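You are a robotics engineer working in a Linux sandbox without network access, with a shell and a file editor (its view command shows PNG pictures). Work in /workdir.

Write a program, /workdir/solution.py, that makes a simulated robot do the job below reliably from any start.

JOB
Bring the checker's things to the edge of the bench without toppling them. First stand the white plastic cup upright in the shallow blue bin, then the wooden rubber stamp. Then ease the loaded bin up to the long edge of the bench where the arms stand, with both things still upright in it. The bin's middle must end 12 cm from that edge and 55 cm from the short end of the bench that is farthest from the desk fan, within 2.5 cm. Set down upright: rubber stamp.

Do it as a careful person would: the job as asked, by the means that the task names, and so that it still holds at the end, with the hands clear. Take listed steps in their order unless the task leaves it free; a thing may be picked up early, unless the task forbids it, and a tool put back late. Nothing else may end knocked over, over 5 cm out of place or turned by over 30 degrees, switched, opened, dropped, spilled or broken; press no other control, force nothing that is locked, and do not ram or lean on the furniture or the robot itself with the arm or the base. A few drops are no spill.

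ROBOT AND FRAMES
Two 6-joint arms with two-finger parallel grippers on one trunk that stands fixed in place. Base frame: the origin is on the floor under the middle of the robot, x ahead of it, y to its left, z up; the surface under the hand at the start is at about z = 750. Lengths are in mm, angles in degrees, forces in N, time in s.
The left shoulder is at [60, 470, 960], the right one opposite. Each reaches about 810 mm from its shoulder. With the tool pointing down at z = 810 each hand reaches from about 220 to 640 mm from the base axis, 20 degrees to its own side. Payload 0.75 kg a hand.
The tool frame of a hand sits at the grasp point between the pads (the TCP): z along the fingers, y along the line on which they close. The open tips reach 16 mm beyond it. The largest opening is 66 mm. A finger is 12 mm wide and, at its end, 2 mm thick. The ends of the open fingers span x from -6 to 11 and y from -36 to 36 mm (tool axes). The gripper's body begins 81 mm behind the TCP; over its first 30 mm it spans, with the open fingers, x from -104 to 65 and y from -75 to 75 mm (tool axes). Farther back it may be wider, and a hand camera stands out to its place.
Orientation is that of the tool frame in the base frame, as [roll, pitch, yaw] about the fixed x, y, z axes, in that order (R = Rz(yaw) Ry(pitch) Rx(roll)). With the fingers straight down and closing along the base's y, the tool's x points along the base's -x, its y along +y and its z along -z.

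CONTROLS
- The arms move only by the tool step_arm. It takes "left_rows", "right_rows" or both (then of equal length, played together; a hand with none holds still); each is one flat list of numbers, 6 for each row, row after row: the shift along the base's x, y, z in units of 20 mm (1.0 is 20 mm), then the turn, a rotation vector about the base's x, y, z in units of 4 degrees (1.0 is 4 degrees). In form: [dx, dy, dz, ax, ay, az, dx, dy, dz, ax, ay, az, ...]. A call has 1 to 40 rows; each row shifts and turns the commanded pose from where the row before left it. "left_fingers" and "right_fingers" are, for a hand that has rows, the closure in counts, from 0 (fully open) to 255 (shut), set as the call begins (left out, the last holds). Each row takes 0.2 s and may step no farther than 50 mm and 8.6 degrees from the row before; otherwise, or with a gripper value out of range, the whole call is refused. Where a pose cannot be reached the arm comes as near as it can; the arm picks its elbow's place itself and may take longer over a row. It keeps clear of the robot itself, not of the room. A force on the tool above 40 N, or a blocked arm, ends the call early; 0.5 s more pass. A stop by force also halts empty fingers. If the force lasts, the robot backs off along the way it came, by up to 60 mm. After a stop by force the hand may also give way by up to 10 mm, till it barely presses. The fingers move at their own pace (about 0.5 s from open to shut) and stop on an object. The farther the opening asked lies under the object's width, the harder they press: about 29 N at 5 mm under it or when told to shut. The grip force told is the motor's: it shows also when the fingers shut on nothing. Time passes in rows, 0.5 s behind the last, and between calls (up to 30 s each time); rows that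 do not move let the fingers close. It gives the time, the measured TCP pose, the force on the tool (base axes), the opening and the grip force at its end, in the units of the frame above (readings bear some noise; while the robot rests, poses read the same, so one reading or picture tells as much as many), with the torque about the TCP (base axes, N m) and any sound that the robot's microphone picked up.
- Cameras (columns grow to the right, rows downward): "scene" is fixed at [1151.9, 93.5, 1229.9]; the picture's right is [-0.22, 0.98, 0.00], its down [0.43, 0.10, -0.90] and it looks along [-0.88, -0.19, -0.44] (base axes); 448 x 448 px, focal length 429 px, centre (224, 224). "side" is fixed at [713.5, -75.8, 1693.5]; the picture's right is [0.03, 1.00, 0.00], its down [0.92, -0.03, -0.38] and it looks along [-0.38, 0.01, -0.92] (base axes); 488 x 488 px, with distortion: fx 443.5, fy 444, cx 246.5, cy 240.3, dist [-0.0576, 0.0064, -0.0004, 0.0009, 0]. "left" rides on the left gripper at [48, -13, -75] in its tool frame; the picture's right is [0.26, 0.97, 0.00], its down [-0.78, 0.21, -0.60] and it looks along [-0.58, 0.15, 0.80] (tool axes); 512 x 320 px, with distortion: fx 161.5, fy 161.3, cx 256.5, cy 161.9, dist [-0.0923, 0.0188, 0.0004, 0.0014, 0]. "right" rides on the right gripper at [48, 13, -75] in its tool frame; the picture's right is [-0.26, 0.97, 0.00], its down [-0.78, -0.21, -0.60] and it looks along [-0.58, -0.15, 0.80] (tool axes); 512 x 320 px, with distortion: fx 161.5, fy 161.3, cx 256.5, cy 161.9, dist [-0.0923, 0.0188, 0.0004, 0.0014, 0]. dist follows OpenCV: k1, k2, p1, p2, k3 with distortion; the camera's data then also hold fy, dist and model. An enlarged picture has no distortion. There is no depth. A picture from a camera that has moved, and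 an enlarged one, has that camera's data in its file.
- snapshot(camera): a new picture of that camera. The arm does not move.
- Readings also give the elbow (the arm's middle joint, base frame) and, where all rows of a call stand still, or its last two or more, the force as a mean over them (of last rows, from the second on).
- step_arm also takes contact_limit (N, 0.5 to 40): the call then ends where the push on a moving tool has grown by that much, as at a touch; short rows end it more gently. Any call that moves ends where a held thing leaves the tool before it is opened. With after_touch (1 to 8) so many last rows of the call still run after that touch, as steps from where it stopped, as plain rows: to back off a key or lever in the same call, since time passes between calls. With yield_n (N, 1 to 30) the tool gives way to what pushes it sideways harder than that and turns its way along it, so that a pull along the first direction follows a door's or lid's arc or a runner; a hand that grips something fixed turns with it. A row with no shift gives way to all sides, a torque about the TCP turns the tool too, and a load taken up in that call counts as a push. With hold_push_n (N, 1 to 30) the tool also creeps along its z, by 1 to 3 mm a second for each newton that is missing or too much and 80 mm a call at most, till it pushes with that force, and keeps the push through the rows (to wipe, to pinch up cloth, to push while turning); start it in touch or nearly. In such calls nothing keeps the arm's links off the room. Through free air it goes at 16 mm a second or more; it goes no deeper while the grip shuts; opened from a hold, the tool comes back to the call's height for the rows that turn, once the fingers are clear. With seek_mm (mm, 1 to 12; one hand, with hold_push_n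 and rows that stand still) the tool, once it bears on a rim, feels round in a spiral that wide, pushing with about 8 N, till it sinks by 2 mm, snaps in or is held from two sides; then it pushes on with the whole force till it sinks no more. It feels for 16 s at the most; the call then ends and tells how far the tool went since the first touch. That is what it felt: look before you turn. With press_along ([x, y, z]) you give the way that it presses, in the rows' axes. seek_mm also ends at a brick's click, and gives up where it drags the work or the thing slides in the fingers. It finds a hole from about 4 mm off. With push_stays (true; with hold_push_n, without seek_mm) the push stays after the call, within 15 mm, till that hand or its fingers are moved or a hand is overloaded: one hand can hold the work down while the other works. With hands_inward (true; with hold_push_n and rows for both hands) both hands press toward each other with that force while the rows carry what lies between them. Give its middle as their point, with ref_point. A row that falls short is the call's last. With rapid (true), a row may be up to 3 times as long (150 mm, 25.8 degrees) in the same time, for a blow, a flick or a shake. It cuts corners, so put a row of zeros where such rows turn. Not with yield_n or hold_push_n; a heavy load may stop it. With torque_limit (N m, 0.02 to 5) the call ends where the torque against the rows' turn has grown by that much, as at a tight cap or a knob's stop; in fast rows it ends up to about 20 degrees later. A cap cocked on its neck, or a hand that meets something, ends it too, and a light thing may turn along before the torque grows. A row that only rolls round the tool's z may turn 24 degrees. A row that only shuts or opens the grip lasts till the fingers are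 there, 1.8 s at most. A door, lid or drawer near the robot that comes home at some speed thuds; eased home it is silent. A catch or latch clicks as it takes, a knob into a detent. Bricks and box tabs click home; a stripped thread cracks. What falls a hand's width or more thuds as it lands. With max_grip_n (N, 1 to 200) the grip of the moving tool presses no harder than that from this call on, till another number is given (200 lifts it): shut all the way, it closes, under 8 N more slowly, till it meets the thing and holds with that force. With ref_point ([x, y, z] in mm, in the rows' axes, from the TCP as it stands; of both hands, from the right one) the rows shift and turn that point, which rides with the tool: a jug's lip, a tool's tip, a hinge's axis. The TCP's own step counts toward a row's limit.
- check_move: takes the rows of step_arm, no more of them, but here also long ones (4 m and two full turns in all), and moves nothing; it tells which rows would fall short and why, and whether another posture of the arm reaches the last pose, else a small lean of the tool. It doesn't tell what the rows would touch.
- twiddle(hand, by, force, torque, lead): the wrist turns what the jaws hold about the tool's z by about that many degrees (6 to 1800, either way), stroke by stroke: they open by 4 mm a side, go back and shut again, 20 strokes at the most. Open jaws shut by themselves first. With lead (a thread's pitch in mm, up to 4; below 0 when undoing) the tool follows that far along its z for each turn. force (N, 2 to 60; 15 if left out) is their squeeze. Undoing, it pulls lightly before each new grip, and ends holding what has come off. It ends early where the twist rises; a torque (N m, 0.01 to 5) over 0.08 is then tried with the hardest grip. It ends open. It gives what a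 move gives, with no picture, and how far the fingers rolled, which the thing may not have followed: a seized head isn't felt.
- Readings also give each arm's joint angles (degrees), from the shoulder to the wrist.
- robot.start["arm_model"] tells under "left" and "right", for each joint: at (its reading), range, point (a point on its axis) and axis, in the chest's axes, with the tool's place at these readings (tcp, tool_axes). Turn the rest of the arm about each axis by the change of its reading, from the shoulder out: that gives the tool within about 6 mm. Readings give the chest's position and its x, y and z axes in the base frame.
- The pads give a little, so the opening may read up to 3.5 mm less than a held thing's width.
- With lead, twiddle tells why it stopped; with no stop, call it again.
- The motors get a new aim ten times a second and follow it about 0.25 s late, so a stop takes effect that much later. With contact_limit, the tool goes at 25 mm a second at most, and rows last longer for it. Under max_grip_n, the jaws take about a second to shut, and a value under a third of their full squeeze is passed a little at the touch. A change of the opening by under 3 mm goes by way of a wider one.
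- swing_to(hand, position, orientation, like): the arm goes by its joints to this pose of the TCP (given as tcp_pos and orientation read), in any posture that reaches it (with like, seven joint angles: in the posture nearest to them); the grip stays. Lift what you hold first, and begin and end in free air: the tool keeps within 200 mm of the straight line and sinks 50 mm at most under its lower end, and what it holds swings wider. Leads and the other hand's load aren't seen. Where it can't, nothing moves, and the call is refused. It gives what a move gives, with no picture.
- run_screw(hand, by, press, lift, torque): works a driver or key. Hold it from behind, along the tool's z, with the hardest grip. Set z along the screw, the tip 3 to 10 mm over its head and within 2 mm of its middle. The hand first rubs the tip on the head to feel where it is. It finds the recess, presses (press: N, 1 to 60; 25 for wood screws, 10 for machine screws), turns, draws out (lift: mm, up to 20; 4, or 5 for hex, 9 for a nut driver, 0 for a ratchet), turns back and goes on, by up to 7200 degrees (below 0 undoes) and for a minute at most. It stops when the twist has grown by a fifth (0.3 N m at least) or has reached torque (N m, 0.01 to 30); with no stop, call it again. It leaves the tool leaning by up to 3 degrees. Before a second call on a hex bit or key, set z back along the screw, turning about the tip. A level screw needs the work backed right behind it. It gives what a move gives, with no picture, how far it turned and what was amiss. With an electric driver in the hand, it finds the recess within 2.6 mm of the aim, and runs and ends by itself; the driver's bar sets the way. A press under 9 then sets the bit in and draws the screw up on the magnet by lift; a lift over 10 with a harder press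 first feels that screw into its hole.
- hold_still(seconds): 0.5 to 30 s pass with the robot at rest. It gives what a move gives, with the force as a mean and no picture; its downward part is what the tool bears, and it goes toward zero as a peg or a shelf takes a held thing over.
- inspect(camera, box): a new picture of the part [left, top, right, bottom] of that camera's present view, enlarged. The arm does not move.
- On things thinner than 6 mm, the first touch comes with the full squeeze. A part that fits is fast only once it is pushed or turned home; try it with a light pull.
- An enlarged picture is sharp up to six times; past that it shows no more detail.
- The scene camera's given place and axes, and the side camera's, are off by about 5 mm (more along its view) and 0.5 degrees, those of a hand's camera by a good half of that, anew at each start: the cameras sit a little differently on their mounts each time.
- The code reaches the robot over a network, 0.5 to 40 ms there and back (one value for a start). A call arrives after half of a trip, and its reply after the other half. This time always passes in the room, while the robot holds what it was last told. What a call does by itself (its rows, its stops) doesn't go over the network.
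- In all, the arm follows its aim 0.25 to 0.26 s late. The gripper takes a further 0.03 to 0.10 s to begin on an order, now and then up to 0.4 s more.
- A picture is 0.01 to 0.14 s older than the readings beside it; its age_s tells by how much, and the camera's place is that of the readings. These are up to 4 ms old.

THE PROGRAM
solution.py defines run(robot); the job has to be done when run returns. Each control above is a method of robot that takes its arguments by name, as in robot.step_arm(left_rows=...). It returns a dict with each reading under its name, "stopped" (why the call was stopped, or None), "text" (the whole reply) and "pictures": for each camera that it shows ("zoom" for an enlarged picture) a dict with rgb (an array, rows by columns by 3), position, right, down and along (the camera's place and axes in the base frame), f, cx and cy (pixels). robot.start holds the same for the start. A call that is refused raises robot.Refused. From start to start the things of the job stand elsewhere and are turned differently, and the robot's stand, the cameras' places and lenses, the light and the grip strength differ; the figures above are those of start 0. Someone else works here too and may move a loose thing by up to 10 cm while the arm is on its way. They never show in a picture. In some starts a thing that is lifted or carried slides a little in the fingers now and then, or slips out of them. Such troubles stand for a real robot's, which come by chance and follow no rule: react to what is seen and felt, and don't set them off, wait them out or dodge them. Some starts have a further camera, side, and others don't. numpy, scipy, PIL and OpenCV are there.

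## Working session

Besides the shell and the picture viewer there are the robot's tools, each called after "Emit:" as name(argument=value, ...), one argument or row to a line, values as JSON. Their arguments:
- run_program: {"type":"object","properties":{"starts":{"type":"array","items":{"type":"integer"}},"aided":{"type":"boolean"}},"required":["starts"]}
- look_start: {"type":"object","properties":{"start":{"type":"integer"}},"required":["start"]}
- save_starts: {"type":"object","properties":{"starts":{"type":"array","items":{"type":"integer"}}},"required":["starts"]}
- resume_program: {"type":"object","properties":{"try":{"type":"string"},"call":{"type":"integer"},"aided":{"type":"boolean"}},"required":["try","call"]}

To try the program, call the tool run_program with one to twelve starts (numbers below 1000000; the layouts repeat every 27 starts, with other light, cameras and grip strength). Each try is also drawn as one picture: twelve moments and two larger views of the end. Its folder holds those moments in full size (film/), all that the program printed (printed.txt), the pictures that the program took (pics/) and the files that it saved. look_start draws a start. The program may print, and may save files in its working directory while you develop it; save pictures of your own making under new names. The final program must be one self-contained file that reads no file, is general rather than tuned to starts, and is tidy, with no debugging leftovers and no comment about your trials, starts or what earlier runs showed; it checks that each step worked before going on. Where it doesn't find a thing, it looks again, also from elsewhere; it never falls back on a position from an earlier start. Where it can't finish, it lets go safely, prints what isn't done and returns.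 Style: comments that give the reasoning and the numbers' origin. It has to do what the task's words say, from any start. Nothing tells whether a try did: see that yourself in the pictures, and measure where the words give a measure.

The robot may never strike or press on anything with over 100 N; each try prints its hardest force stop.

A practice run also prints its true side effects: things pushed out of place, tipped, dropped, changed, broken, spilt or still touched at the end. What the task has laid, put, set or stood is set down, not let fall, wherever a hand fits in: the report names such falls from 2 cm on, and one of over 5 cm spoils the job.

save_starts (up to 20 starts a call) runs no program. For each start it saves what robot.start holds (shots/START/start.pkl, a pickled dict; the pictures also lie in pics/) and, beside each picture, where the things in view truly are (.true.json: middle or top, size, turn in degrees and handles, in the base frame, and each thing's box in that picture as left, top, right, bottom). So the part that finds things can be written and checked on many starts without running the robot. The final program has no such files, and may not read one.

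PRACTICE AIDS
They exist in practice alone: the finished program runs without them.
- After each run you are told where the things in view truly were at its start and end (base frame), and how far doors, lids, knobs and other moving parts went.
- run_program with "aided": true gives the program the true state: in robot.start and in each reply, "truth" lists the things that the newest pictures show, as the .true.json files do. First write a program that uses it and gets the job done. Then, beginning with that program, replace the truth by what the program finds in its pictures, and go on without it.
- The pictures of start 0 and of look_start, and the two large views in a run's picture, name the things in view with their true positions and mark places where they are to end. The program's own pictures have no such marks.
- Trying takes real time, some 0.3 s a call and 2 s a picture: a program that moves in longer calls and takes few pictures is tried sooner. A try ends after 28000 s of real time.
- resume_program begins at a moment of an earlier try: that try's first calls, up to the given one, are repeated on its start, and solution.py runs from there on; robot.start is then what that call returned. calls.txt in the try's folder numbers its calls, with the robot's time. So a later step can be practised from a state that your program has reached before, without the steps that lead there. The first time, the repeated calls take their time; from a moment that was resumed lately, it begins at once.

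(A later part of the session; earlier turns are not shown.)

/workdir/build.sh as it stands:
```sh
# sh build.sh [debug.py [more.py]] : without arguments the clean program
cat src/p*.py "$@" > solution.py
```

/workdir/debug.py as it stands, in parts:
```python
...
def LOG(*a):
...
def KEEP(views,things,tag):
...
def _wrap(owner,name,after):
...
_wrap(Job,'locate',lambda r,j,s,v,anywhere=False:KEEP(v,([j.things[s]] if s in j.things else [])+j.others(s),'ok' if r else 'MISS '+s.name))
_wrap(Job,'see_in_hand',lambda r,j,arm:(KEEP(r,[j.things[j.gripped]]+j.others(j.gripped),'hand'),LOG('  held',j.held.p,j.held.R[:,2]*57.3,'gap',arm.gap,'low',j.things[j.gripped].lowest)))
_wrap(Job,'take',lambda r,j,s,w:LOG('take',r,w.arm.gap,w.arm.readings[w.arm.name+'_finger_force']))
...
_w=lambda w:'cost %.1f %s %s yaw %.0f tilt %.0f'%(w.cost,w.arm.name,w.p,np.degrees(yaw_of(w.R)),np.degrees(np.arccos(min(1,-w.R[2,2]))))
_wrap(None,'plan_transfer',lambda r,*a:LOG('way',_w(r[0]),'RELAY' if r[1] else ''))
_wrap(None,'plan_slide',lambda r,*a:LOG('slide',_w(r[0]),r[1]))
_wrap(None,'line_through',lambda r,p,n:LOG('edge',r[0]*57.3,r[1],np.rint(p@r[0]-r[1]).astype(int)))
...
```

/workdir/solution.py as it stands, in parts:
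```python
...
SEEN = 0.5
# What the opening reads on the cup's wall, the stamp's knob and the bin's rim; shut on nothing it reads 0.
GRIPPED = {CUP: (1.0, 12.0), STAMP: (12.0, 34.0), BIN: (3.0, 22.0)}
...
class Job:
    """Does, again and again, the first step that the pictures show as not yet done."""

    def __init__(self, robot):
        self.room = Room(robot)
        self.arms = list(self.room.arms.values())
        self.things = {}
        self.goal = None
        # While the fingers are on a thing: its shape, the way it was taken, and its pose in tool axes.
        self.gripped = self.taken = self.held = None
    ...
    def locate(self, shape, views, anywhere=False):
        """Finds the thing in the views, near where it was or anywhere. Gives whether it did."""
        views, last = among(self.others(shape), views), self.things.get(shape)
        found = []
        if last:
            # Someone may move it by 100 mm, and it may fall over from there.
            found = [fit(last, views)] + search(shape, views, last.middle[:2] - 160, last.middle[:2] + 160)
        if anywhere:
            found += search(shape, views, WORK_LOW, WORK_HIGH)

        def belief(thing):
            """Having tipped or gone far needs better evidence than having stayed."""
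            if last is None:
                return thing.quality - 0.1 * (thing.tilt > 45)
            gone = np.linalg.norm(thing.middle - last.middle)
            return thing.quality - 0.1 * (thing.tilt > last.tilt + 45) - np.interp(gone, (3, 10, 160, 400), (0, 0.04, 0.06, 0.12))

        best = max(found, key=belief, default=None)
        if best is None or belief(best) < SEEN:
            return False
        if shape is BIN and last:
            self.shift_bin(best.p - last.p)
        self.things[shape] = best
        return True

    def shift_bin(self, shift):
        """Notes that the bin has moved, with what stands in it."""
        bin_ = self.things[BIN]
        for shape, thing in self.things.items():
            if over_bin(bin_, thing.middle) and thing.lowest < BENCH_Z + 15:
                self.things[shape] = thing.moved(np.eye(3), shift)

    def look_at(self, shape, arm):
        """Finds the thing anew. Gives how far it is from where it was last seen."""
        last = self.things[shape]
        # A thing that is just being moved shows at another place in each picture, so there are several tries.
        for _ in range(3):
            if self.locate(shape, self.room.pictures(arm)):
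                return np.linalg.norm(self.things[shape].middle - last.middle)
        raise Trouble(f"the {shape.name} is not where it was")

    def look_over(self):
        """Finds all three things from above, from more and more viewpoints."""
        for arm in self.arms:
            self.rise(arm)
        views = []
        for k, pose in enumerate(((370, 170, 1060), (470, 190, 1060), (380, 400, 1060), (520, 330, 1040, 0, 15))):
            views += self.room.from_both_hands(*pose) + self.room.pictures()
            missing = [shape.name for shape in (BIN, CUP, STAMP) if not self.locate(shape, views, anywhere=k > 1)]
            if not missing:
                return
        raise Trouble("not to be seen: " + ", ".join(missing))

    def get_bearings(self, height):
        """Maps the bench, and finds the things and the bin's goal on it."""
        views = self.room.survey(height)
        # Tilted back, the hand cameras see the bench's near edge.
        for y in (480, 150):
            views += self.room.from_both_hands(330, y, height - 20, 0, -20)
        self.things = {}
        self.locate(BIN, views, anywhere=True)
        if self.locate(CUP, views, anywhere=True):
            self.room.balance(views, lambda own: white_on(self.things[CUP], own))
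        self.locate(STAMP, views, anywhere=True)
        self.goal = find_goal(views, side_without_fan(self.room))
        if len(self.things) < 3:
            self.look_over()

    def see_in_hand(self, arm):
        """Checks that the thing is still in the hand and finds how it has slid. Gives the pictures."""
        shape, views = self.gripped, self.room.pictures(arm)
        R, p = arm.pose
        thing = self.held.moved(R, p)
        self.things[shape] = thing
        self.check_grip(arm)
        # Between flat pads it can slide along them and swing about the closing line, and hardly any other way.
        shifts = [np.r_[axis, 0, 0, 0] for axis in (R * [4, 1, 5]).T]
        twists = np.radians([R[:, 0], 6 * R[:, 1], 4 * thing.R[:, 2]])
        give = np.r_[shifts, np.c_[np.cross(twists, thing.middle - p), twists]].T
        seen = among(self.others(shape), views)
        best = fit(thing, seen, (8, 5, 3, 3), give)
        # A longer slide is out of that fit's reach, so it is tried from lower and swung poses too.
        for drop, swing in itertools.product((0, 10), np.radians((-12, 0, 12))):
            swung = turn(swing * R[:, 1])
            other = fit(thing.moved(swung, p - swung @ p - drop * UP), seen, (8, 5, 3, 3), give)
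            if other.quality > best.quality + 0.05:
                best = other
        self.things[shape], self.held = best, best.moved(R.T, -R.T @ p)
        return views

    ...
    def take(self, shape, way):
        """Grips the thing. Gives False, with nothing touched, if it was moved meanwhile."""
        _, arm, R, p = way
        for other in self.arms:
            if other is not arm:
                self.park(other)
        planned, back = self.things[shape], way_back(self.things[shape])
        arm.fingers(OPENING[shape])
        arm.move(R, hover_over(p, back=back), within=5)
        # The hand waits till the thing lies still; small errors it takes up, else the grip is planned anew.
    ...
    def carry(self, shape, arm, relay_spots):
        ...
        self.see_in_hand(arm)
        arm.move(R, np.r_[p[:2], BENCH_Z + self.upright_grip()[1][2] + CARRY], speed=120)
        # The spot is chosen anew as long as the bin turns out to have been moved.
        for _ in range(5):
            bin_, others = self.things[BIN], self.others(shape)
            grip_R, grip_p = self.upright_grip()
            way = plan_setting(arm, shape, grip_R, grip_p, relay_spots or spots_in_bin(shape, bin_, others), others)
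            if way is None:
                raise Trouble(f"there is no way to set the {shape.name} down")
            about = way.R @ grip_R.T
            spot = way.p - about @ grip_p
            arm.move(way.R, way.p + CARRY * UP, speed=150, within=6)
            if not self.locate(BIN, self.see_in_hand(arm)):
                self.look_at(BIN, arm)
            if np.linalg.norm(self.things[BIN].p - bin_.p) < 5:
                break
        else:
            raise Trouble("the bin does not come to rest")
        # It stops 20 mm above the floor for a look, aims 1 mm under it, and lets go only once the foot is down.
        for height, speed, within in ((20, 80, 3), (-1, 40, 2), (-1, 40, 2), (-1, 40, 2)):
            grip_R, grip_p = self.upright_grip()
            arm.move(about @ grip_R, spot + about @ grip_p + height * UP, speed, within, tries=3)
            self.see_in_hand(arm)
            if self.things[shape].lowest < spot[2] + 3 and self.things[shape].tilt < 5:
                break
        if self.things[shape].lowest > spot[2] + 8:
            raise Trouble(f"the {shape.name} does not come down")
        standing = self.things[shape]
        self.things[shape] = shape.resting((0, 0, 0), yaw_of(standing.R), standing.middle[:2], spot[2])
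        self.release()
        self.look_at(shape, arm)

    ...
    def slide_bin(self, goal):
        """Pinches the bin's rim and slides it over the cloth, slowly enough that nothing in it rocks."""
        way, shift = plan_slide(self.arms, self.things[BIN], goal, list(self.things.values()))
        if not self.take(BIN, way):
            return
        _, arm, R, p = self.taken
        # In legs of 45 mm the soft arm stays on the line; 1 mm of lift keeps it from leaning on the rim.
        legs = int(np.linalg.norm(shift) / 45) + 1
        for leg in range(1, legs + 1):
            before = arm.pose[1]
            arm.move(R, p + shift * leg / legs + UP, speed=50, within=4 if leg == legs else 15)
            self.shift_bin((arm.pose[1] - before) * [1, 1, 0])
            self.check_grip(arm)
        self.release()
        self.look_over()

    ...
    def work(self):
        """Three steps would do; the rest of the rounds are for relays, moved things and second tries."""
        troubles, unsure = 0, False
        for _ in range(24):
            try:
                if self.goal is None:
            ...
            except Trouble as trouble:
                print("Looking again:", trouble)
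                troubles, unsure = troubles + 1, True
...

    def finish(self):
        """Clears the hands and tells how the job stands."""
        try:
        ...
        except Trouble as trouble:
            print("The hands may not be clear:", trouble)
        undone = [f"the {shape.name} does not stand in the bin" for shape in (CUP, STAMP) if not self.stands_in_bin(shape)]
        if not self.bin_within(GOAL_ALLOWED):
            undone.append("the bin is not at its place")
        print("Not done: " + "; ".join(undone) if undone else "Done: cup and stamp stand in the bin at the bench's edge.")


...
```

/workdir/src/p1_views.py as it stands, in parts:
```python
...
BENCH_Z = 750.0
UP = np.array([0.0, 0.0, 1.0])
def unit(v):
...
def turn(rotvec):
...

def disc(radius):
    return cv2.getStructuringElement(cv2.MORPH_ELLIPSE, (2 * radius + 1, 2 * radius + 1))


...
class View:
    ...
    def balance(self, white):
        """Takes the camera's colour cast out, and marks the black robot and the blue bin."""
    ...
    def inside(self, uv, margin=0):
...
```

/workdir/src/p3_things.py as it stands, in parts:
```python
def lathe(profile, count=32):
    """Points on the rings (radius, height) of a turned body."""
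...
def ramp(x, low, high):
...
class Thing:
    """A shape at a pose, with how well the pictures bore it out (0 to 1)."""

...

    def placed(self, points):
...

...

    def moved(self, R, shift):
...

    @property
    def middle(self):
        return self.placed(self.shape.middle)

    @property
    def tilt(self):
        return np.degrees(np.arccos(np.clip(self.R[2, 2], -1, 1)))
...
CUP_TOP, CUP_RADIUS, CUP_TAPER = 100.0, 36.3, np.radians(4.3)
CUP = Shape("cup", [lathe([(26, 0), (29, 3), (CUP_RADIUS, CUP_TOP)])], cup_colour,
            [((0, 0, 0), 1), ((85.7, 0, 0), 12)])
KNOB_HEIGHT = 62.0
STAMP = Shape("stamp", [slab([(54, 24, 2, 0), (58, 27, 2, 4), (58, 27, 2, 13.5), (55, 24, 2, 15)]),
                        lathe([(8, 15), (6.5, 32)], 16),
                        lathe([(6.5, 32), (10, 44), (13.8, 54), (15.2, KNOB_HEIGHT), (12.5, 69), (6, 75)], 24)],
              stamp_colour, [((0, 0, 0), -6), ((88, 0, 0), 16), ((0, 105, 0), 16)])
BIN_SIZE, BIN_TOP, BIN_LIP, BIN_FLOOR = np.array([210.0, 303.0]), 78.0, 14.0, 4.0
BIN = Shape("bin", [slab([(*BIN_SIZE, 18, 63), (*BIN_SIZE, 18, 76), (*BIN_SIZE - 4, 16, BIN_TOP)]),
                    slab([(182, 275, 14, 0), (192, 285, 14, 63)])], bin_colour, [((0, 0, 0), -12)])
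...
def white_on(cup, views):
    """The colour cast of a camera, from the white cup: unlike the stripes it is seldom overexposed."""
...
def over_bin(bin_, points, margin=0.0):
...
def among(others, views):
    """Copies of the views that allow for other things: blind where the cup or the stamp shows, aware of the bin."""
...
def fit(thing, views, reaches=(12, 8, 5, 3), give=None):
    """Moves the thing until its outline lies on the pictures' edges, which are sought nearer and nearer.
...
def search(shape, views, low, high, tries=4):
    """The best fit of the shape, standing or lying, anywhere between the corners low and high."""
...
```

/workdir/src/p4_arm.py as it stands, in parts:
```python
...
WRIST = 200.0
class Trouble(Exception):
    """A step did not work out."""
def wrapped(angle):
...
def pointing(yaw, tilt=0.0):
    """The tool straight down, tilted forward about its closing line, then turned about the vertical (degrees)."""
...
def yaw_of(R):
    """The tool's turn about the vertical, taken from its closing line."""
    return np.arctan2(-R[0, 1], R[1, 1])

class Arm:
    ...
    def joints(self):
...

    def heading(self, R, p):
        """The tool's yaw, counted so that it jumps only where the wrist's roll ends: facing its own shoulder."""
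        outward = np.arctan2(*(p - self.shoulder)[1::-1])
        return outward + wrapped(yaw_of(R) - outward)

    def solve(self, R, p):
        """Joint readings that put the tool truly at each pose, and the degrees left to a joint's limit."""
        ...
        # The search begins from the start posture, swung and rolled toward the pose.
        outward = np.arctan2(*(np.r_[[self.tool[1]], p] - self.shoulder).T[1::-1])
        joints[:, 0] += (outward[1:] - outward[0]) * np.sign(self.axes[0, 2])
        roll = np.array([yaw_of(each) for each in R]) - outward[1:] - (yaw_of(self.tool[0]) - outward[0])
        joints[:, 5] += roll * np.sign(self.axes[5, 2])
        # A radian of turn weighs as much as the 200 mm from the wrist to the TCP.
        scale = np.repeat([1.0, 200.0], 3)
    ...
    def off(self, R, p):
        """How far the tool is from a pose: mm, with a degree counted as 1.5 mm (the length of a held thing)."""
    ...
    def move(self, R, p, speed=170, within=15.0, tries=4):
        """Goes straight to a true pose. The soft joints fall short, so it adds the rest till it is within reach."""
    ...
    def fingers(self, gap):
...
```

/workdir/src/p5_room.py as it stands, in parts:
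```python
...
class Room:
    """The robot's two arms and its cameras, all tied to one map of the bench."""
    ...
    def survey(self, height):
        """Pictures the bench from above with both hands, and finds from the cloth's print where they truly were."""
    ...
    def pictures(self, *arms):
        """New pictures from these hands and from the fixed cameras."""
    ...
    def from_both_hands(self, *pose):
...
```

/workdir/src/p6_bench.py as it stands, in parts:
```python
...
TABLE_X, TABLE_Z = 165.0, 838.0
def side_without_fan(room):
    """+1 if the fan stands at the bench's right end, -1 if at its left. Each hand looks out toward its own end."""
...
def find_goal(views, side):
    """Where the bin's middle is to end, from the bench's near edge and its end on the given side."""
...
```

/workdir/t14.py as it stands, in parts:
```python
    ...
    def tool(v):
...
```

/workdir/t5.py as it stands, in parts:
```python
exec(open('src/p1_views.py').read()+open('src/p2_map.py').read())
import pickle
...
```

View /workdir/v/a.png

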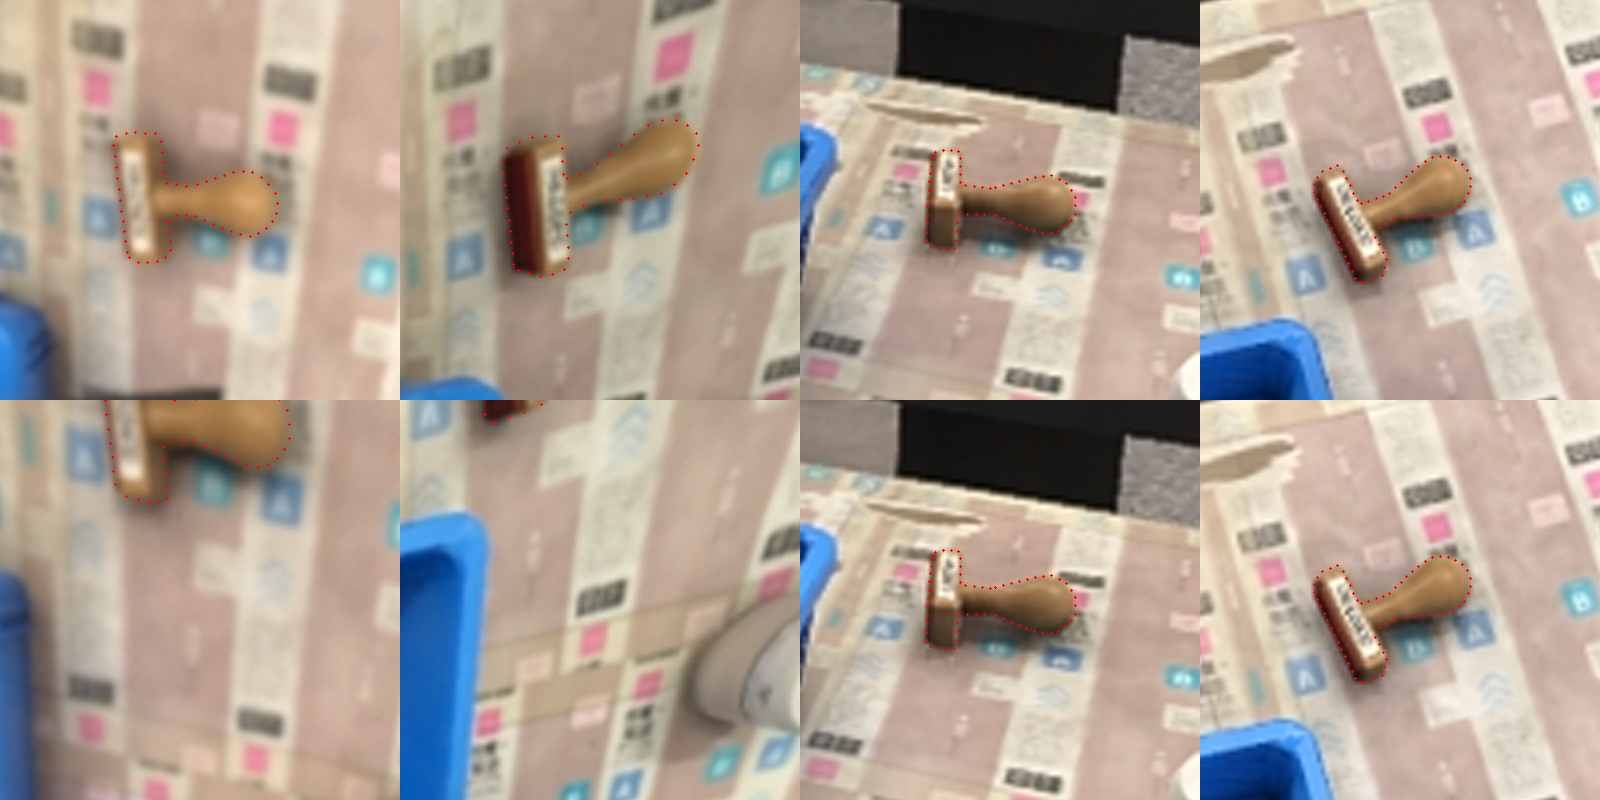

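```bash
cd /workdir && cat > src/p7_plan.py <<'EOF'


# ---------------------------------------------------------------------------------------------------------------------
# Planning: which hand, which grip, which spot
# ---------------------------------------------------------------------------------------------------------------------

# Upper arm and forearm add up to 606 mm; at 597 the elbow is still bent by 20 degrees.
STRETCH = 597.0
# With the TCP this high the fingertips pass over 30 mm above a standing cup.
TRAVEL_Z = 900.0
# The deepest grip puts the fingertips 50 mm past the top of a thing; this far back they are clear of it.
NEAR = 56.0
# The jaws' opening round a thing: 12 mm or more to either side of what they grip.
OPENING = {CUP: 36.0, STAMP: 60.0, BIN: 40.0}
# Carried this high, a thing passes 20 mm over the cup, the tallest thing about the bin.
CARRY = CUP_TOP + 20
# A thing that is stood up where it lies dips by 20 mm as it turns; this lift keeps it off the bench.
RIGHTING_LIFT = 35.0
TURNS = turn(np.outer(np.radians(np.arange(0, 360, 15)), UP))

# A pose of the tool. Costs are squared shares of what is comfortable, so that they can be added up.
Way = collections.namedtuple("Way", "cost arm R p")


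def gripper_points(gap):
    """Points on the fingers, the camera and the near end of the gripper's body, in tool axes."""
    points = []
    for z in np.arange(16, -81, -8):
        # Over their first 56 mm the fingers swell from 14 by 3 mm to 28 by 22 mm.
        swell = min((16 - z) / 56, 1)
        across = np.outer((-1, 1), (gap / 2, gap / 2 + 3 + 19 * swell)).ravel()
        points += itertools.product((-6 - 6 * swell, 1, 8 + 8 * swell), across, [z])
    # The body's span is from the robot's data; the camera's housing stands out 20 mm round its lens.
    points += itertools.product(np.linspace(-104, 65, 9), np.linspace(-75, 75, 8), (-81, -111))
    points += [(x, y, z) for x, z in ((65, -63), (78, -80)) for y in (-35, -12, 12, 35)]
    return np.array(points)


def cup_radius(height):
    """The radius of the middle of the cup's wall, which is 1.6 mm thick."""
    return CUP_RADIUS - 0.8 - (CUP_TOP - height) * np.tan(CUP_TAPER)


def distance_to(thing, points):
    """Roughly how far each point is from the thing; the cup and the bin are hollow."""
    local = thing.local(points)
    if thing.shape is BIN:
        beyond = (np.abs(local[:, :2]) - BIN_SIZE / 2).max(1)
        walls = np.maximum(np.abs(beyond + BIN_LIP / 2) - BIN_LIP / 2, local[:, 2] - BIN_TOP)
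        return np.minimum(walls, np.maximum(beyond, local[:, 2] - BIN_FLOOR))
    if thing.shape is CUP:
        beyond = np.hypot(local[:, 0], local[:, 1]) - cup_radius(local[:, 2])
        return np.maximum(np.abs(beyond), np.abs(local[:, 2] - CUP_TOP / 2) - CUP_TOP / 2)
    return np.min([(local @ faces[:, :3].T + faces[:, 3]).max(1) for faces in thing.shape.faces], 0)


def clearance(points, things):
    """The least distance of the points from the bench, the robot's table and the things."""
    gaps = [points[:, 2] - BENCH_Z, np.maximum(points[:, 0] - TABLE_X, points[:, 2] - TABLE_Z)]
    return np.min(gaps + [distance_to(thing, points) for thing in things])


def way_back(thing):
    """The direction in which the fingers leave a thing: out of the cup's mouth, else upward."""
    return thing.R[:, 2] if thing.shape is CUP else UP


def hover_over(p, lift=NEAR + 20, back=UP):
    """The place at travelling height from which the hand comes down to a grip."""
    return np.r_[(p + NEAR * back)[:2], max(p[2] + lift, TRAVEL_Z)]


def choose(arm, options, gap, things, lift=NEAR + 20, back=UP):
    """The cheapest option (cost, R, p) that the arm reaches, also from above, without touching the things."""
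    if not options:
        return None
    cost, R, p = map(np.array, zip(*options))
    above = np.array([hover_over(each, lift, back) for each in p])
    stretch = np.maximum(arm.stretch(R, p), arm.stretch(R, above))
    roll = wrapped(yaw_of(R) - arm.bearing(p))
    # A stretched arm sags, and a wrist rolled by over 150 degrees is at its limit.
    cost = cost + 3 * ramp(stretch, 540, STRETCH) ** 2 + (roll / np.radians(90)) ** 2
    hand = gripper_points(gap)
    path = np.r_[np.outer(np.linspace(0, NEAR, 5), back), [NEAR * back + 20 * UP]]
    for k in np.argsort(cost):
        # 5 mm is twice the error of the taught arm; 8 degrees leave each joint room for corrections.
        if (stretch[k] < STRETCH and abs(roll[k]) < np.radians(150)
                and clearance((hand @ R[k].T + p[k] + path[:, None]).reshape(-1, 3), things) > 5
                and arm.solve([R[k], R[k]], [p[k], above[k]])[1].min() > 8):
            return Way(cost[k], arm, R[k], p[k])
    return None


def cheapest(ways):
    return min(filter(None, ways), key=lambda way: way.cost, default=None)


def grips_on(thing):
    """Poses (cost, R, p) of the tool in the thing's frame. Tilting the tool lengthens its reach.

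    A lying thing is taken aslant, so that the hand is above the bench both before and after it is stood up."""
    for tilt in (-60, -50, -40, 40, 50, 60, 70) if thing.lying else (0, 10, 20, 30, 40):
        R, cost = pointing(0, tilt), (tilt / 20) ** 2
        if thing.shape is CUP:
            # The cup is wider than the jaws open, so they pinch its wall, 33 mm deep, with either finger inside.
            height = CUP_TOP + 17 * R[2, 2]
            for side in (1, -1):
                yield cost, turn([-side * CUP_TAPER, 0, 0]) @ R, np.array([0, side * cup_radius(height), height])
        elif thing.lying:
            # The knob's middle is 15 mm over the bench, so the fingertips get only 7 mm past it.
            yield cost, R, KNOB_HEIGHT * UP - 9 * R[:, 2]
        else:
            # Deep in the fingers and toward their upper edge, the knob can slide down by over 20 mm and stay held.
            yield cost, R, (KNOB_HEIGHT - 8) * UP + 13 * R[:, 2]


def plan_setting(arm, shape, R, p, spots, others):
    """The best way to stand a thing, held at (R, p) in its own frame, on one of the spots (cost, place)."""
    options = [(cost, about @ R, spot + about @ p) for cost, spot in spots for about in TURNS]
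    return choose(arm, options, OPENING[shape], others, CARRY)


def grips_toward(arms, thing, spots, others):
    """The grips (ways in the thing's frame) with which a hand can stand the thing on one of the spots."""
    grips = []
    for arm, (cost, R, p) in itertools.product(arms, grips_on(thing)):
        setting = plan_setting(arm, thing.shape, R, p, spots, others)
        if setting:
            grips.append(Way(cost + setting.cost, arm, R, p))
    return grips


def plan_taking(thing, grips, others):
    """The best way to take the thing with one of the grips, turned about the thing's axis as suits the arm."""
    # The turns count from the way up, or the jaws might not close level on a lying thing.
    axes = thing.R @ turn(UP * np.arctan2(thing.R[2, 1], thing.R[2, 0]) * thing.lying) @ TURNS
    return cheapest(choose(arm, [(cost, about @ R, thing.p + about @ p) for about in axes],
                           OPENING[thing.shape], others, back=way_back(thing)) for cost, arm, R, p in grips)


def room_round(spot, things):
    """The room between the things and a cup, the wider of the two, stood on the spot."""
    ring = spot + lathe([(34, 15), (34, 40)], 12)
    return min([distance_to(thing, ring).min() for thing in things], default=np.inf)


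def spots_in_bin(shape, bin_, others):
    """Places on the bin's floor, 15 mm or more from its walls. Each thing is best in its own half, near the robot."""
    best = bin_.p + [-20, -70 if shape is CUP else 70, BIN_FLOOR]
    spots = []
    for offset in itertools.product(range(-40, 41, 20), range(-88, 89, 22), [BIN_FLOOR]):
        spot = bin_.placed(offset)
        room = room_round(spot, [other for other in others if other is not bin_])
        if room > 20:
            spots.append((np.sum((spot - best) ** 2) / 70 ** 2 + 2 * ramp(room, 60, 20), spot))
    return spots


def plan_righting(arms, thing, others):
    """How to take a lying thing so as to stand it up where it lies, and the spots for that."""
    places = [np.r_[thing.middle[:2] + offset, BENCH_Z] for offset in itertools.product((-30, 0, 30), repeat=2)]
    spots = [(np.sum((place - thing.middle)[:2] ** 2) / 50 ** 2, place)
             for place in places if room_round(place, others) > 30 and place[0] > TABLE_X + 100]
    return plan_taking(thing, grips_toward(arms, thing, spots, others), others), spots


def plan_transfer(arms, thing, onward, others, lane_x):
    """How to take the thing, and the spots on the bench to stand it on first, if no onward grip can take it.

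    Such relay spots lie in the bare lane along the near edge that the bin is to slide through."""
    direct = None if thing.lying else plan_taking(thing, onward, others)
    # Gripping twice is worth it only if it spares the arm both its full stretch (3) and a tilt of 40 degrees (4).
    detour = 7
    if direct and direct.cost < detour:
        return direct, None
    spots = []
    for x, y in itertools.product((lane_x - 20, lane_x + 30), range(-200, 201, 50)):
        spot = np.array([x, y, BENCH_Z])
        if room_round(spot, others) > 40:
            again = plan_taking(Thing(thing.shape, np.eye(3), spot), onward, others)
            if again:
                spots.append((again.cost + detour, spot))
    relay = plan_taking(thing, grips_toward(arms, thing, spots, others), others)
    best = cheapest([direct, relay])
    if best is None:
        raise Trouble(f"no hand can bring the {thing.shape.name} to the bin")
    return best, None if best is direct else spots


def pinches_on(bin_, shift):
    """Poses (cost, R, p) that pinch the bin's rim. Best is to pull it by its leading wall, in line with its middle."""
    for k, sign in itertools.product((0, 1), (1, -1)):
        normal, along = sign * bin_.R[:, k], bin_.R[:, 1 - k]
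        # 75 mm along a wall the fingers are still clear of the rounded corner.
        for offset, flip, tilt in itertools.product(range(-75, 76, 15), (1, -1), range(-20, 31, 10)):
            place = normal * (BIN_SIZE[k] - BIN_LIP) / 2 + along * offset
            lever = np.cross(place, unit(shift))[2]
            cost = (lever / 25) ** 2 + 6 * (place @ shift < 0) + (tilt / 20) ** 2
            if cost < 12:
                yaw = np.degrees(np.arctan2(*(flip * normal)[1::-1])) - 90
                # The rim is a band 15 mm high, and the pads cover all of it.
                yield cost, pointing(yaw, tilt), bin_.p + place + (BIN_TOP - 12) * UP


def plan_slide(arms, bin_, goal, things):
    """How to pinch the bin, and how far to slide it: first out from among the things behind, then along the edge."""
    shift = np.r_[goal - bin_.p[:2], 0]
    toward_robot = min((sign * bin_.R[:, k] for k in (0, 1) for sign in (1, -1)), key=lambda axis: axis[0])
    if shift @ toward_robot > 40:
        shift = toward_robot * (shift @ toward_robot)
    # If no hand reaches all the way with ease, one goes part of it.
    plans = []
    for arm, share in itertools.product(arms, (1, 0.75, 0.5, 0.3)):
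        options = [(cost + 12 * (1 - share), R, p) for cost, R, p in pinches_on(bin_, shift)
                   if arm.stretch(R, p + share * shift) < STRETCH]
        way = choose(arm, options, OPENING[BIN], things)
        if way:
            plans.append((way, share * shift))
    if not plans:
        raise Trouble("no hand can slide the bin")
    return min(plans, key=lambda plan: plan[0].cost)
EOF
cat > src/p8_job.py <<'EOF'


# ---------------------------------------------------------------------------------------------------------------------
# The job
# ---------------------------------------------------------------------------------------------------------------------

# The part of the bench in which the hands can work.
WORK_LOW, WORK_HIGH = np.array([190.0, -650.0]), np.array([700.0, 650.0])
# A thing that is really there matches over 0.6 of its outline, a chance likeness about 0.4.
SEEN = 0.5
# What the opening reads on the cup's wall, the stamp's knob and the bin's rim; shut on nothing it reads 0.
GRIPPED = {CUP: (1.0, 12.0), STAMP: (12.0, 34.0), BIN: (3.0, 22.0)}
# A thing that has slid this far in the fingers has used up half of its hold.
SLID = 11.0
# An idle hand waits here, beside the work and out of the cameras' way.
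PARK = np.array([310.0, 560.0, 1060.0])
# The job allows the bin 25 mm; most of that is kept for the error of the map.
GOAL_WITHIN, GOAL_ALLOWED = 7.0, 18.0

# A grip as it was made: the arm, the tool's pose, and the thing as it then stood.
Grip = collections.namedtuple("Grip", "arm R p found")


class Job:
    """Does, again and again, the first step that the pictures show as not yet done."""

    def __init__(self, robot):
        self.room = Room(robot)
        self.arms = list(self.room.arms.values())
        self.things = {}
        self.goal = None
        # Set by a trouble, till all things have been seen again.
        self.unsure = False
        # While the fingers are on a thing: the grip, and the thing's pose in tool axes.
        self.grip = self.held = None

    # Seeing

    def others(self, shape):
        return [thing for other, thing in self.things.items() if other is not shape]

    def locate(self, shape, views, anywhere=False):
        """Finds the thing in the views, near where it was or anywhere. Gives whether it did."""
        views, last = among(self.others(shape), views), self.things.get(shape)
        found = []
        if last:
            # Someone may move it by 100 mm, and it may fall over from there.
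            found = [fit(last, views)] + search(shape, views, last.middle[:2] - 160, last.middle[:2] + 160)
        if anywhere:
            found += search(shape, views, WORK_LOW, WORK_HIGH)

        def doubt(thing):
            """Having tipped or gone far needs better evidence than having stayed."""
            tipped = thing.lying and not (last and last.lying)
            gone = np.linalg.norm(thing.middle - last.middle) if last else 0
            return 0.1 * tipped + np.interp(gone, (3, 10, 160, 400), (0, 0.04, 0.06, 0.12))

        best = max(found, key=lambda thing: thing.quality - doubt(thing), default=None)
        if best is None or best.quality < SEEN + min(doubt(best), 0.08):
            return False
        if shape is BIN and last:
            self.shift_bin(best.p - last.p)
        self.things[shape] = best
        return True

    def shift_bin(self, shift):
        """Notes that the bin has moved, with what stands in it."""
        bin_ = self.things[BIN]
        for shape, thing in self.things.items():
            if over_bin(bin_, thing.middle) and thing.lowest < BENCH_Z + 15:
                self.things[shape] = thing.moved(np.eye(3), shift)

    def look_at(self, shape, arm):
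        """Finds the thing anew. Gives how far it is from where it was last seen."""
        last = self.things[shape]
        # A thing that is just being moved shows at another place in each picture, so there are several tries.
        for _ in range(3):
            if self.locate(shape, self.room.pictures(arm)):
                return np.linalg.norm(self.things[shape].middle - last.middle)
        raise Trouble(f"the {shape.name} is not where it was")

    def look_over(self):
        """Finds all three things from above, from more and more viewpoints."""
        for arm in self.arms:
            self.rise(arm)
        views = []
        for k, pose in enumerate(((370, 170, 1060), (470, 190, 1060), (380, 400, 1060), (520, 330, 1040, 0, 15))):
            views += self.room.from_both_hands(*pose) + self.room.pictures()
            missing = [shape.name for shape in (BIN, CUP, STAMP) if not self.locate(shape, views, anywhere=k > 1)]
            if not missing:
                return
        raise Trouble("not to be seen: " + ", ".join(missing))

    def get_bearings(self, height):
        """Maps the bench, and finds the things and the bin's goal on it."""
        views = self.room.survey(height)
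        # Tilted back, the hand cameras see the bench's near edge.
        for y in (480, 150):
            views += self.room.from_both_hands(330, y, height - 20, 0, -20)
        self.things = {}
        self.locate(BIN, views, anywhere=True)
        if self.locate(CUP, views, anywhere=True):
            self.room.balance(views, lambda own: white_on(self.things[CUP], own))
        self.locate(STAMP, views, anywhere=True)
        self.goal = find_goal(views, side_without_fan(self.room))
        if len(self.things) < 3:
            self.look_over()

    def see_in_hand(self):
        """Checks that the thing is still in the hand and finds how it has slid. Gives the pictures."""
        shape, views = self.held.shape, self.room.pictures(self.grip.arm)
        R, p = self.grip.arm.pose
        thing = self.things[shape] = self.held.moved(R, p)
        self.check_grip()
        # Between flat pads it can slide along them and swing about the closing line, and hardly any other way.
        shifts = [np.r_[axis, 0, 0, 0] for axis in (R * [4, 1, 5]).T]
        twists = np.radians([R[:, 0], 6 * R[:, 1], 4 * thing.R[:, 2]])
        give = np.r_[shifts, np.c_[np.cross(twists, thing.middle - p), twists]].T
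        seen = among(self.others(shape), views)
        best = fit(thing, seen, (8, 5, 3, 3), give)
        # A longer slide is out of that fit's reach, so it is tried from lower and swung poses too.
        for drop, swing in itertools.product((0, 10, 20), np.radians((-12, 0, 12))):
            swung = turn(swing * R[:, 1])
            other = fit(thing.moved(swung, p - swung @ p - drop * UP), seen, (8, 5, 3, 3), give)
            if other.quality > best.quality + 0.05:
                best = other
        self.things[shape], self.held = best, best.moved(*inverse(R, p))
        return views

    # Handling

    def rise(self, arm):
        R, p = arm.pose
        if p[2] < TRAVEL_Z - 10:
            arm.move(R, hover_over(p, 0), speed=120, tries=2)

    def park(self, arm):
        self.rise(arm)
        place = PARK * [1, arm.side, 1]
        if arm.off(pointing(0), place) > 40:
            arm.move(pointing(0), place, speed=220, tries=1)

    def holds(self):
        low, high = GRIPPED[self.held.shape]
        return low < self.grip.arm.gap < high

    def check_grip(self):
        if not self.holds():
            raise Trouble(f"the {self.held.shape.name} is not in the grip")

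    def take(self, shape, way):
        """Grips the thing. Gives False, with nothing touched, if it was moved meanwhile."""
        _, arm, R, p = way
        for other in self.arms:
            if other is not arm:
                self.park(other)
        planned, back = self.things[shape], way_back(self.things[shape])
        arm.fingers(OPENING[shape])
        arm.move(R, hover_over(p, back=back), within=5)
        # It goes down only to a thing that two looks show at the same place.
        for _ in range(6):
            if self.look_at(shape, arm) < 2.5:
                break
        # Errors within the jaws' room are taken up on the way; after larger ones the grip is planned anew.
        for distance, speed, within in ((NEAR, 100, 3), (0, 60, 2)):
            error = self.things[shape].middle - planned.middle
            if np.linalg.norm(error) > 15:
                self.rise(arm)
                return False
            arm.move(R, p + error + distance * back, speed, within)
            if self.look_at(shape, arm) > 6:
                self.withdraw(arm, back)
                return False
        p = p + self.things[shape].middle - planned.middle
        if arm.off(R, p) > 2.5:
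            arm.move(R, p, speed=60, within=2)
        self.grip = Grip(arm, *arm.pose, self.things[shape])
        self.held = self.things[shape].moved(*inverse(*arm.pose))
        arm.fingers(0)
        self.check_grip()
        return True

    def withdraw(self, arm, back):
        R, p = arm.pose
        arm.move(R, p + NEAR * back, speed=60, tries=1)
        arm.move(R, hover_over(p, back=back), speed=120, tries=1)

    def release(self):
        shape, arm = self.held.shape, self.grip.arm
        self.grip = self.held = None
        arm.fingers(OPENING[shape])
        self.withdraw(arm, way_back(self.things[shape]))

    def tool_for(self, target):
        """The pose of the tool that brings the held thing to the target's pose."""
        R = target.R @ self.held.R.T
        return R, target.p - R @ self.held.p

    def lift(self, height):
        """Lifts the gripped thing. If it slides far in the fingers, it is put back for a new grip: gives False."""
        arm, R, p, found = self.grip
        # The first 25 mm try the grip while a fall would do no harm.
        for rise, speed in ((25, 60), (height, 120)):
            arm.move(R, p + rise * UP, speed)
            self.see_in_hand()
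            if np.linalg.norm(self.held.placed(found.local(p))) > SLID:
                self.put_back()
                return False
        return True

    def carry(self, spots, height):
        """Stands the lifted thing on one of the spots on the bench, or in the bin if there are none."""
        shape, arm = self.held.shape, self.grip.arm
        # The spot is chosen anew as long as the bin turns out to have been moved.
        for _ in range(5):
            bin_, others = self.things[BIN], self.others(shape)
            way = plan_setting(arm, shape, *inverse(self.held.R, self.held.p),
                               spots or spots_in_bin(shape, bin_, others), others)
            if way is None:
                raise Trouble(f"there is no way to set the {shape.name} down")
            target = self.held.moved(way.R, way.p)
            arm.move(way.R, way.p + height * UP, speed=150, within=6)
            if not self.locate(BIN, self.see_in_hand()):
                self.look_at(BIN, arm)
            if np.linalg.norm(self.things[BIN].p - bin_.p) < 5:
                self.set_down(target)
                return
        raise Trouble("the bin does not come to rest")

    def set_down(self, target):
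        """Lowers the held thing to the target's pose, and lets go only once it is seen to be down."""
        shape, arm = target.shape, self.grip.arm
        # It stops 20 mm above the floor for a look, then aims 1 mm under the floor.
        look = min(20, self.things[shape].lowest - target.lowest)
        for height, speed, within in ((look, 80, 3), (-1, 40, 2), (-1, 40, 2), (-1, 40, 2)):
            R, p = self.tool_for(target)
            arm.move(R, p + height * UP, speed, within, tries=3)
            self.see_in_hand()
            thing = self.things[shape]
            if thing.lowest < target.lowest + 3 and abs(thing.tilt - target.tilt) < 5:
                break
        if thing.lowest > target.lowest + 8:
            raise Trouble(f"the {shape.name} does not come down")
        self.things[shape] = target.moved(np.eye(3), (thing.middle - target.middle) * [1, 1, 0])
        self.release()
        self.look_at(shape, arm)

    def put_back(self):
        """Sets the held thing down as it was found; from afar it comes back at carrying height."""
        arm, found = self.grip.arm, self.grip.found
        (R, p), (now_R, now_p) = self.tool_for(found), arm.pose
        if np.linalg.norm((now_p - p)[:2]) > 20:
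            top = max(now_p[2], p[2] + CARRY)
            arm.move(now_R, np.r_[now_p[:2], top], speed=100)
            arm.move(R, np.r_[p[:2], top], speed=120, within=5)
        self.set_down(found)

    def let_go(self):
        """After a trouble: a thing that is still held is put back, and the hand opens and rises."""
        try:
            if self.grip and self.held.shape is not BIN:
                self.things[self.held.shape] = self.held.moved(*self.grip.arm.pose)
                # A stop also halts the fingers, so only shutting them again tells what they hold.
                self.grip.arm.fingers(0)
                if self.holds():
                    self.put_back()
        finally:
            if self.grip:
                self.release()

    # The steps

    def bring_to_bin(self, shape):
        """Takes the thing one stage further: up on its foot, to a relay spot or into the bin."""
        thing, bin_, others = self.things[shape], self.things[BIN], self.others(shape)
        way, spots = plan_righting(self.arms, thing, others) if thing.lying else (None, None)
        height = RIGHTING_LIFT if way else CARRY
        if way is None:
            upright = Thing(shape, np.eye(3), thing.p)
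            onward = grips_toward(self.arms, upright, spots_in_bin(shape, bin_, others), others)
            if not onward:
                self.draw_bin_nearer()
                return
            way, spots = plan_transfer(self.arms, thing, onward, others, self.goal[0])
        if self.take(shape, way) and self.lift(height):
            self.carry(spots, height)

    def draw_bin_nearer(self):
        """For a bin that has been pushed so far off that no hand can load it."""
        bin_ = self.things[BIN]
        nearer = bin_.moved(np.eye(3), np.array([-60.0, 0, 0]))
        # 70 mm is the cup's radius and room for a finger.
        if any(over_bin(nearer, each.middle, 70) and not over_bin(bin_, each.middle) for each in self.others(BIN)):
            raise Trouble("no hand reaches into the bin")
        self.slide_bin(nearer.p[:2])

    def slide_bin(self, goal):
        """Pinches the bin's rim and slides it over the cloth, slowly enough that nothing in it rocks."""
        way, shift = plan_slide(self.arms, self.things[BIN], goal, list(self.things.values()))
        if not self.take(BIN, way):
            return
        arm, R, p, _ = self.grip
        # In legs of 45 mm the soft arm stays on the line; 1 mm of lift keeps it from leaning on the rim.
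        legs = int(np.linalg.norm(shift) / 45) + 1
        for leg in range(1, legs + 1):
            before = arm.pose[1]
            arm.move(R, p + shift * leg / legs + UP, speed=50, within=4 if leg == legs else 15)
            self.shift_bin((arm.pose[1] - before) * [1, 1, 0])
            self.check_grip()
        self.release()
        self.look_over()

    def stands_in_bin(self, shape):
        if shape not in self.things or BIN not in self.things:
            return False
        thing = self.things[shape]
        return (thing.tilt < 10 and thing.lowest < BENCH_Z + 15
                and over_bin(self.things[BIN], thing.p, -BIN_LIP - 10))

    def bin_within(self, distance):
        if self.goal is None or BIN not in self.things:
            return False
        return np.linalg.norm(self.things[BIN].p[:2] - self.goal) < distance

    def work(self):
        """Five rounds would do; the rest are for relays, moved things and second tries."""
        troubles = 0
        for _ in range(30):
            try:
                if self.goal is None:
                    # Each new survey is made from another height.
                    self.get_bearings(1080 + 30 * (troubles % 3))
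                elif self.unsure:
                    self.let_go()
                    self.look_over()
                elif not self.stands_in_bin(CUP):
                    self.bring_to_bin(CUP)
                elif not self.stands_in_bin(STAMP):
                    self.bring_to_bin(STAMP)
                elif not self.bin_within(GOAL_WITHIN):
                    self.slide_bin(self.goal)
                else:
                    return
                self.unsure = False
            except Trouble as trouble:
                print("Looking again:", trouble)
                troubles, self.unsure = troubles + 1, True
                if troubles == 8:
                    return

    def finish(self):
        """Clears the hands and tells how the job stands."""
        try:
            self.let_go()
            for arm in self.arms:
                self.park(arm)
        except Trouble as trouble:
            print("The hands may not be clear:", trouble)
        undone = [f"the {each.name} does not stand in the bin" for each in (CUP, STAMP) if not self.stands_in_bin(each)]
        if not self.bin_within(GOAL_ALLOWED):
            undone.append("the bin is not at its place")
        if self.unsure:
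            undone.append("the end state could not be checked")
        print("Not done: " + "; ".join(undone) if undone else "Done: cup and stamp stand in the bin at its place.")


def run(robot):
    job = Job(robot)
    try:
        job.work()
    finally:
        job.finish()
EOF
python3 - <<'EOF'
import re
def sub(f,a,b,n=1):
    s=open(f).read(); assert s.count(a)>=1,(f,a); open(f,'w').write(s.replace(a,b) if n==0 else s.replace(a,b,n))
sub('src/p1_views.py','''def disc(radius):''','''def inverse(R, p):
    return R.T, -R.T @ p


def disc(radius):''')
sub('src/p3_things.py','''    @property
    def lowest(self):''','''    @property
    def lying(self):
        return bool(self.tilt > 45)

    @property
    def lowest(self):''')
sub('src/p4_arm.py','np.arctan2(-R[0, 1], R[1, 1])','np.arctan2(-R[..., 0, 1], R[..., 1, 1])')
sub('src/p4_arm.py','''    def heading(self, R, p):
        """The tool's yaw, counted so that it jumps only where the wrist's roll ends: facing its own shoulder."""
        outward = np.arctan2(*(p - self.shoulder)[1::-1])
        return outward + wrapped(yaw_of(R) - outward)
''','''    def stretch(self, R, p):
        """How far the wrist is from the shoulder with the tool at this pose."""
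        return np.linalg.norm(p - WRIST * R[..., 2] - self.shoulder, axis=-1)

    def bearing(self, p):
        """The direction of a place from the shoulder, seen from above."""
        return np.arctan2(*(p - self.shoulder).T[1::-1])

    def heading(self, R, p):
        """The tool's yaw, counted so that it jumps only where the wrist's roll ends: facing its own shoulder."""
        return self.bearing(p) + wrapped(yaw_of(R) - self.bearing(p))
''')
sub('src/p4_arm.py','''        outward = np.arctan2(*(np.r_[[self.tool[1]], p] - self.shoulder).T[1::-1])
        joints[:, 0] += (outward[1:] - outward[0]) * np.sign(self.axes[0, 2])
        roll = np.array([yaw_of(each) for each in R]) - outward[1:] - (yaw_of(self.tool[0]) - outward[0])
        joints[:, 5] += roll * np.sign(self.axes[5, 2])
''','''        swing = self.bearing(p) - self.bearing(self.tool[1])
        joints[:, 0] += swing * np.sign(self.axes[0, 2])
        joints[:, 5] += (yaw_of(R) - yaw_of(self.tool[0]) - swing) * np.sign(self.axes[5, 2])
''')
sub('debug.py',"lambda r,j,arm:(KEEP(r,[j.things[j.gripped]]+j.others(j.gripped),'hand'),LOG('  held',j.held.p,j.held.R[:,2]*57.3,'gap',arm.gap,'low',j.things[j.gripped].lowest))",
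 "lambda r,j:(KEEP(r,[j.things[j.held.shape]]+j.others(j.held.shape),'hand'),LOG('  held',j.held.p,j.held.R[:,2]*57.3,'gap',j.grip.arm.gap,'slid',np.linalg.norm(j.held.placed(j.grip.found.local(j.grip.p))),'low',j.things[j.held.shape].lowest))")
sub('debug.py',"_wrap(None,'plan_slide'","_wrap(None,'plan_righting',lambda r,*a:LOG('righting way',r[0] and _w(r[0])))\n_wrap(Job,'lift',lambda r,*a:LOG('lift',r))\n_wrap(None,'plan_slide'")
EOF
python3 t24.py 0 0
```

```text
0 | c:r 1.2 t20 y12 | s:l 2.8 t30 y-38 | b:l 2.9 t20 y-89 195 | b:l 0.3 t0 y0 142 | 1
1 | c:r 0.2 t4 y7 | s:l 8.7 t0 y-44 RELAY [340.  50.] | s:r 1.7 t20 y59 | b:r 0.4 t0 y89 207 | b:l 1.9 t20 y0 250 | 1
2 | c:r 0.4 t11 y18 | s:l 4.1 t30 y-39 | b:r 0.6 t10 y90 184 | b:l 0.3 t0 y0 196 | 1
3 | c:r 0.3 t11 y42 | s:l 10.1 t0 y-44 RELAY [340.  50.] | s:r 3.1 t30 y59 | b:r 0.4 t0 y90 217 | b:l 0.9 t10 y0 223 | 1
4 | c:r 1.5 t20 y26 | pull:r 3.3 t20 y90 60 | !!! no hand can bring the stamp to the bin | 1
5 | c:r 0.7 t11 y38 | s:r 4.8 t40 y60 | b:r 1.0 t10 y89 293 | b:r 4.3 t20 y0 153 | b:l 0.3 t0 y0 51 | 1
6 | c:r 1.2 t20 y55 | s:l 1.6 t10 y-50 | b:l 1.5 t20 y-89 174 | b:l 0.3 t0 y0 171 | 1
7 | c:r 0.4 t11 y25 | s:r 3.6 t30 y54 | b:r 0.6 t10 y89 273 | b:l 0.5 t0 y0 195 | 1
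8 | c:r 1.1 t20 y45 | s:l 13.2 t0 y-37 RELAY [340.  50.] | s:r 6.2 t40 y60 | b:r 1.7 t10 y89 251 | b:l 0.4 t0 y0 237 | 1
9 | c:r 1.6 t20 y31 | pull:r 3.7 t20 y89 60 | s:l 3.2 t30 y-45 | b:r 0.8 t10 y89 179 | b:l 0.3 t0 y0 180 | 1
10 | c:r 0.4 t11 y60 | s:l 2.2 t10 y-46 | b:r 0.6 t10 y90 148 | b:l 0.3 t0 y0 211 | 1
11 | c:r 0.4 t11 y23 | s:l 4.3 t30 y-50 | b:r 0.6 t10 y90 186 | b:l 0.3 t0 y0 148 | 1
12 | c:r 0.8 t11 y44 | s:r 5.0 t40 y48 | b:r 1.1 t10 y89 273 | b:l 1.7 t20 y0 245 | 1
13 | c:r 2.4 t20 y38 | s:l 1.5 t10 y-15 | b:l 1.5 t20 y-89 244 | b:l 0.3 t0 y0 147 | 1
14 | c:r 2.4 t30 y32 | s:l 1.6 t10 y-17 | b:l 1.5 t20 y-89 246 | b:l 0.3 t0 y0 198 | 1
15 | c:r 0.5 t11 y26 | s:l 4.2 t30 y-61 | b:r 0.9 t10 y89 243 | b:l 0.4 t0 y0 188 | 1
16 | c:r 0.0 t4 y22 | s:r 3.8 t30 y60 | b:r 0.3 t0 y89 149 | b:l 0.7 t10 y0 264 | 1
17 | c:r 0.9 t11 y20 | s:l 2.9 t30 y-34 | b:r 2.0 t10 y89 188 | b:l 0.3 t0 y0 207 | 1
18 | c:r 0.8 t11 y28 | s:l 2.5 t30 y-47 | b:r 1.7 t10 y89 175 | b:l 0.3 t0 y0 200 | 1
19 | c:r 0.1 t4 y35 | s:l 8.7 t0 y-32 RELAY [340.  50.] | s:r 1.7 t20 y60 | b:r 0.3 t0 y90 189 | b:l 1.3 t10 y0 235 | 1
20 | c:r 1.3 t20 y3 | s:l 13.8 t0 y-33 RELAY [340.  50.] | s:r 6.8 t40 y59 | b:r 2.4 t10 y90 265 | b:l 0.4 t0 y0 191 | 1
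21 | c:r 2.4 t20 y38 | s:l 1.9 t20 y-89 | b:l 1.7 t20 y-89 248 | b:l 0.3 t0 y0 103 | 1
22 | c:r 0.3 t11 y8 | s:l 9.9 t0 y-15 RELAY [340.  50.] | s:r 2.9 t30 y60 | b:r 0.4 t0 y89 276 | b:l 0.8 t10 y0 289 | 1
23 | c:r 0.2 t4 y10 | s:l 9.2 t0 y-43 RELAY [340.  50.] | s:r 2.2 t20 y60 | b:r 0.4 t0 y89 216 | b:l 1.8 t20 y0 297 | 1
24 | c:r 1.9 t20 y56 | s:l 3.2 t30 y-45 | b:l 3.1 t30 y-89 211 | b:l 0.3 t0 y0 181 | 1
25 | c:r 0.6 t11 y52 | s:l 2.5 t30 y-36 | b:r 1.2 t10 y89 222 | b:l 0.4 t0 y0 106 | 1
26 | c:r 0.1 t4 y48 | s:r 2.4 t20 y55 | b:r 0.4 t0 y89 192 | b:l 2.3 t20 y0 310 | 1
```

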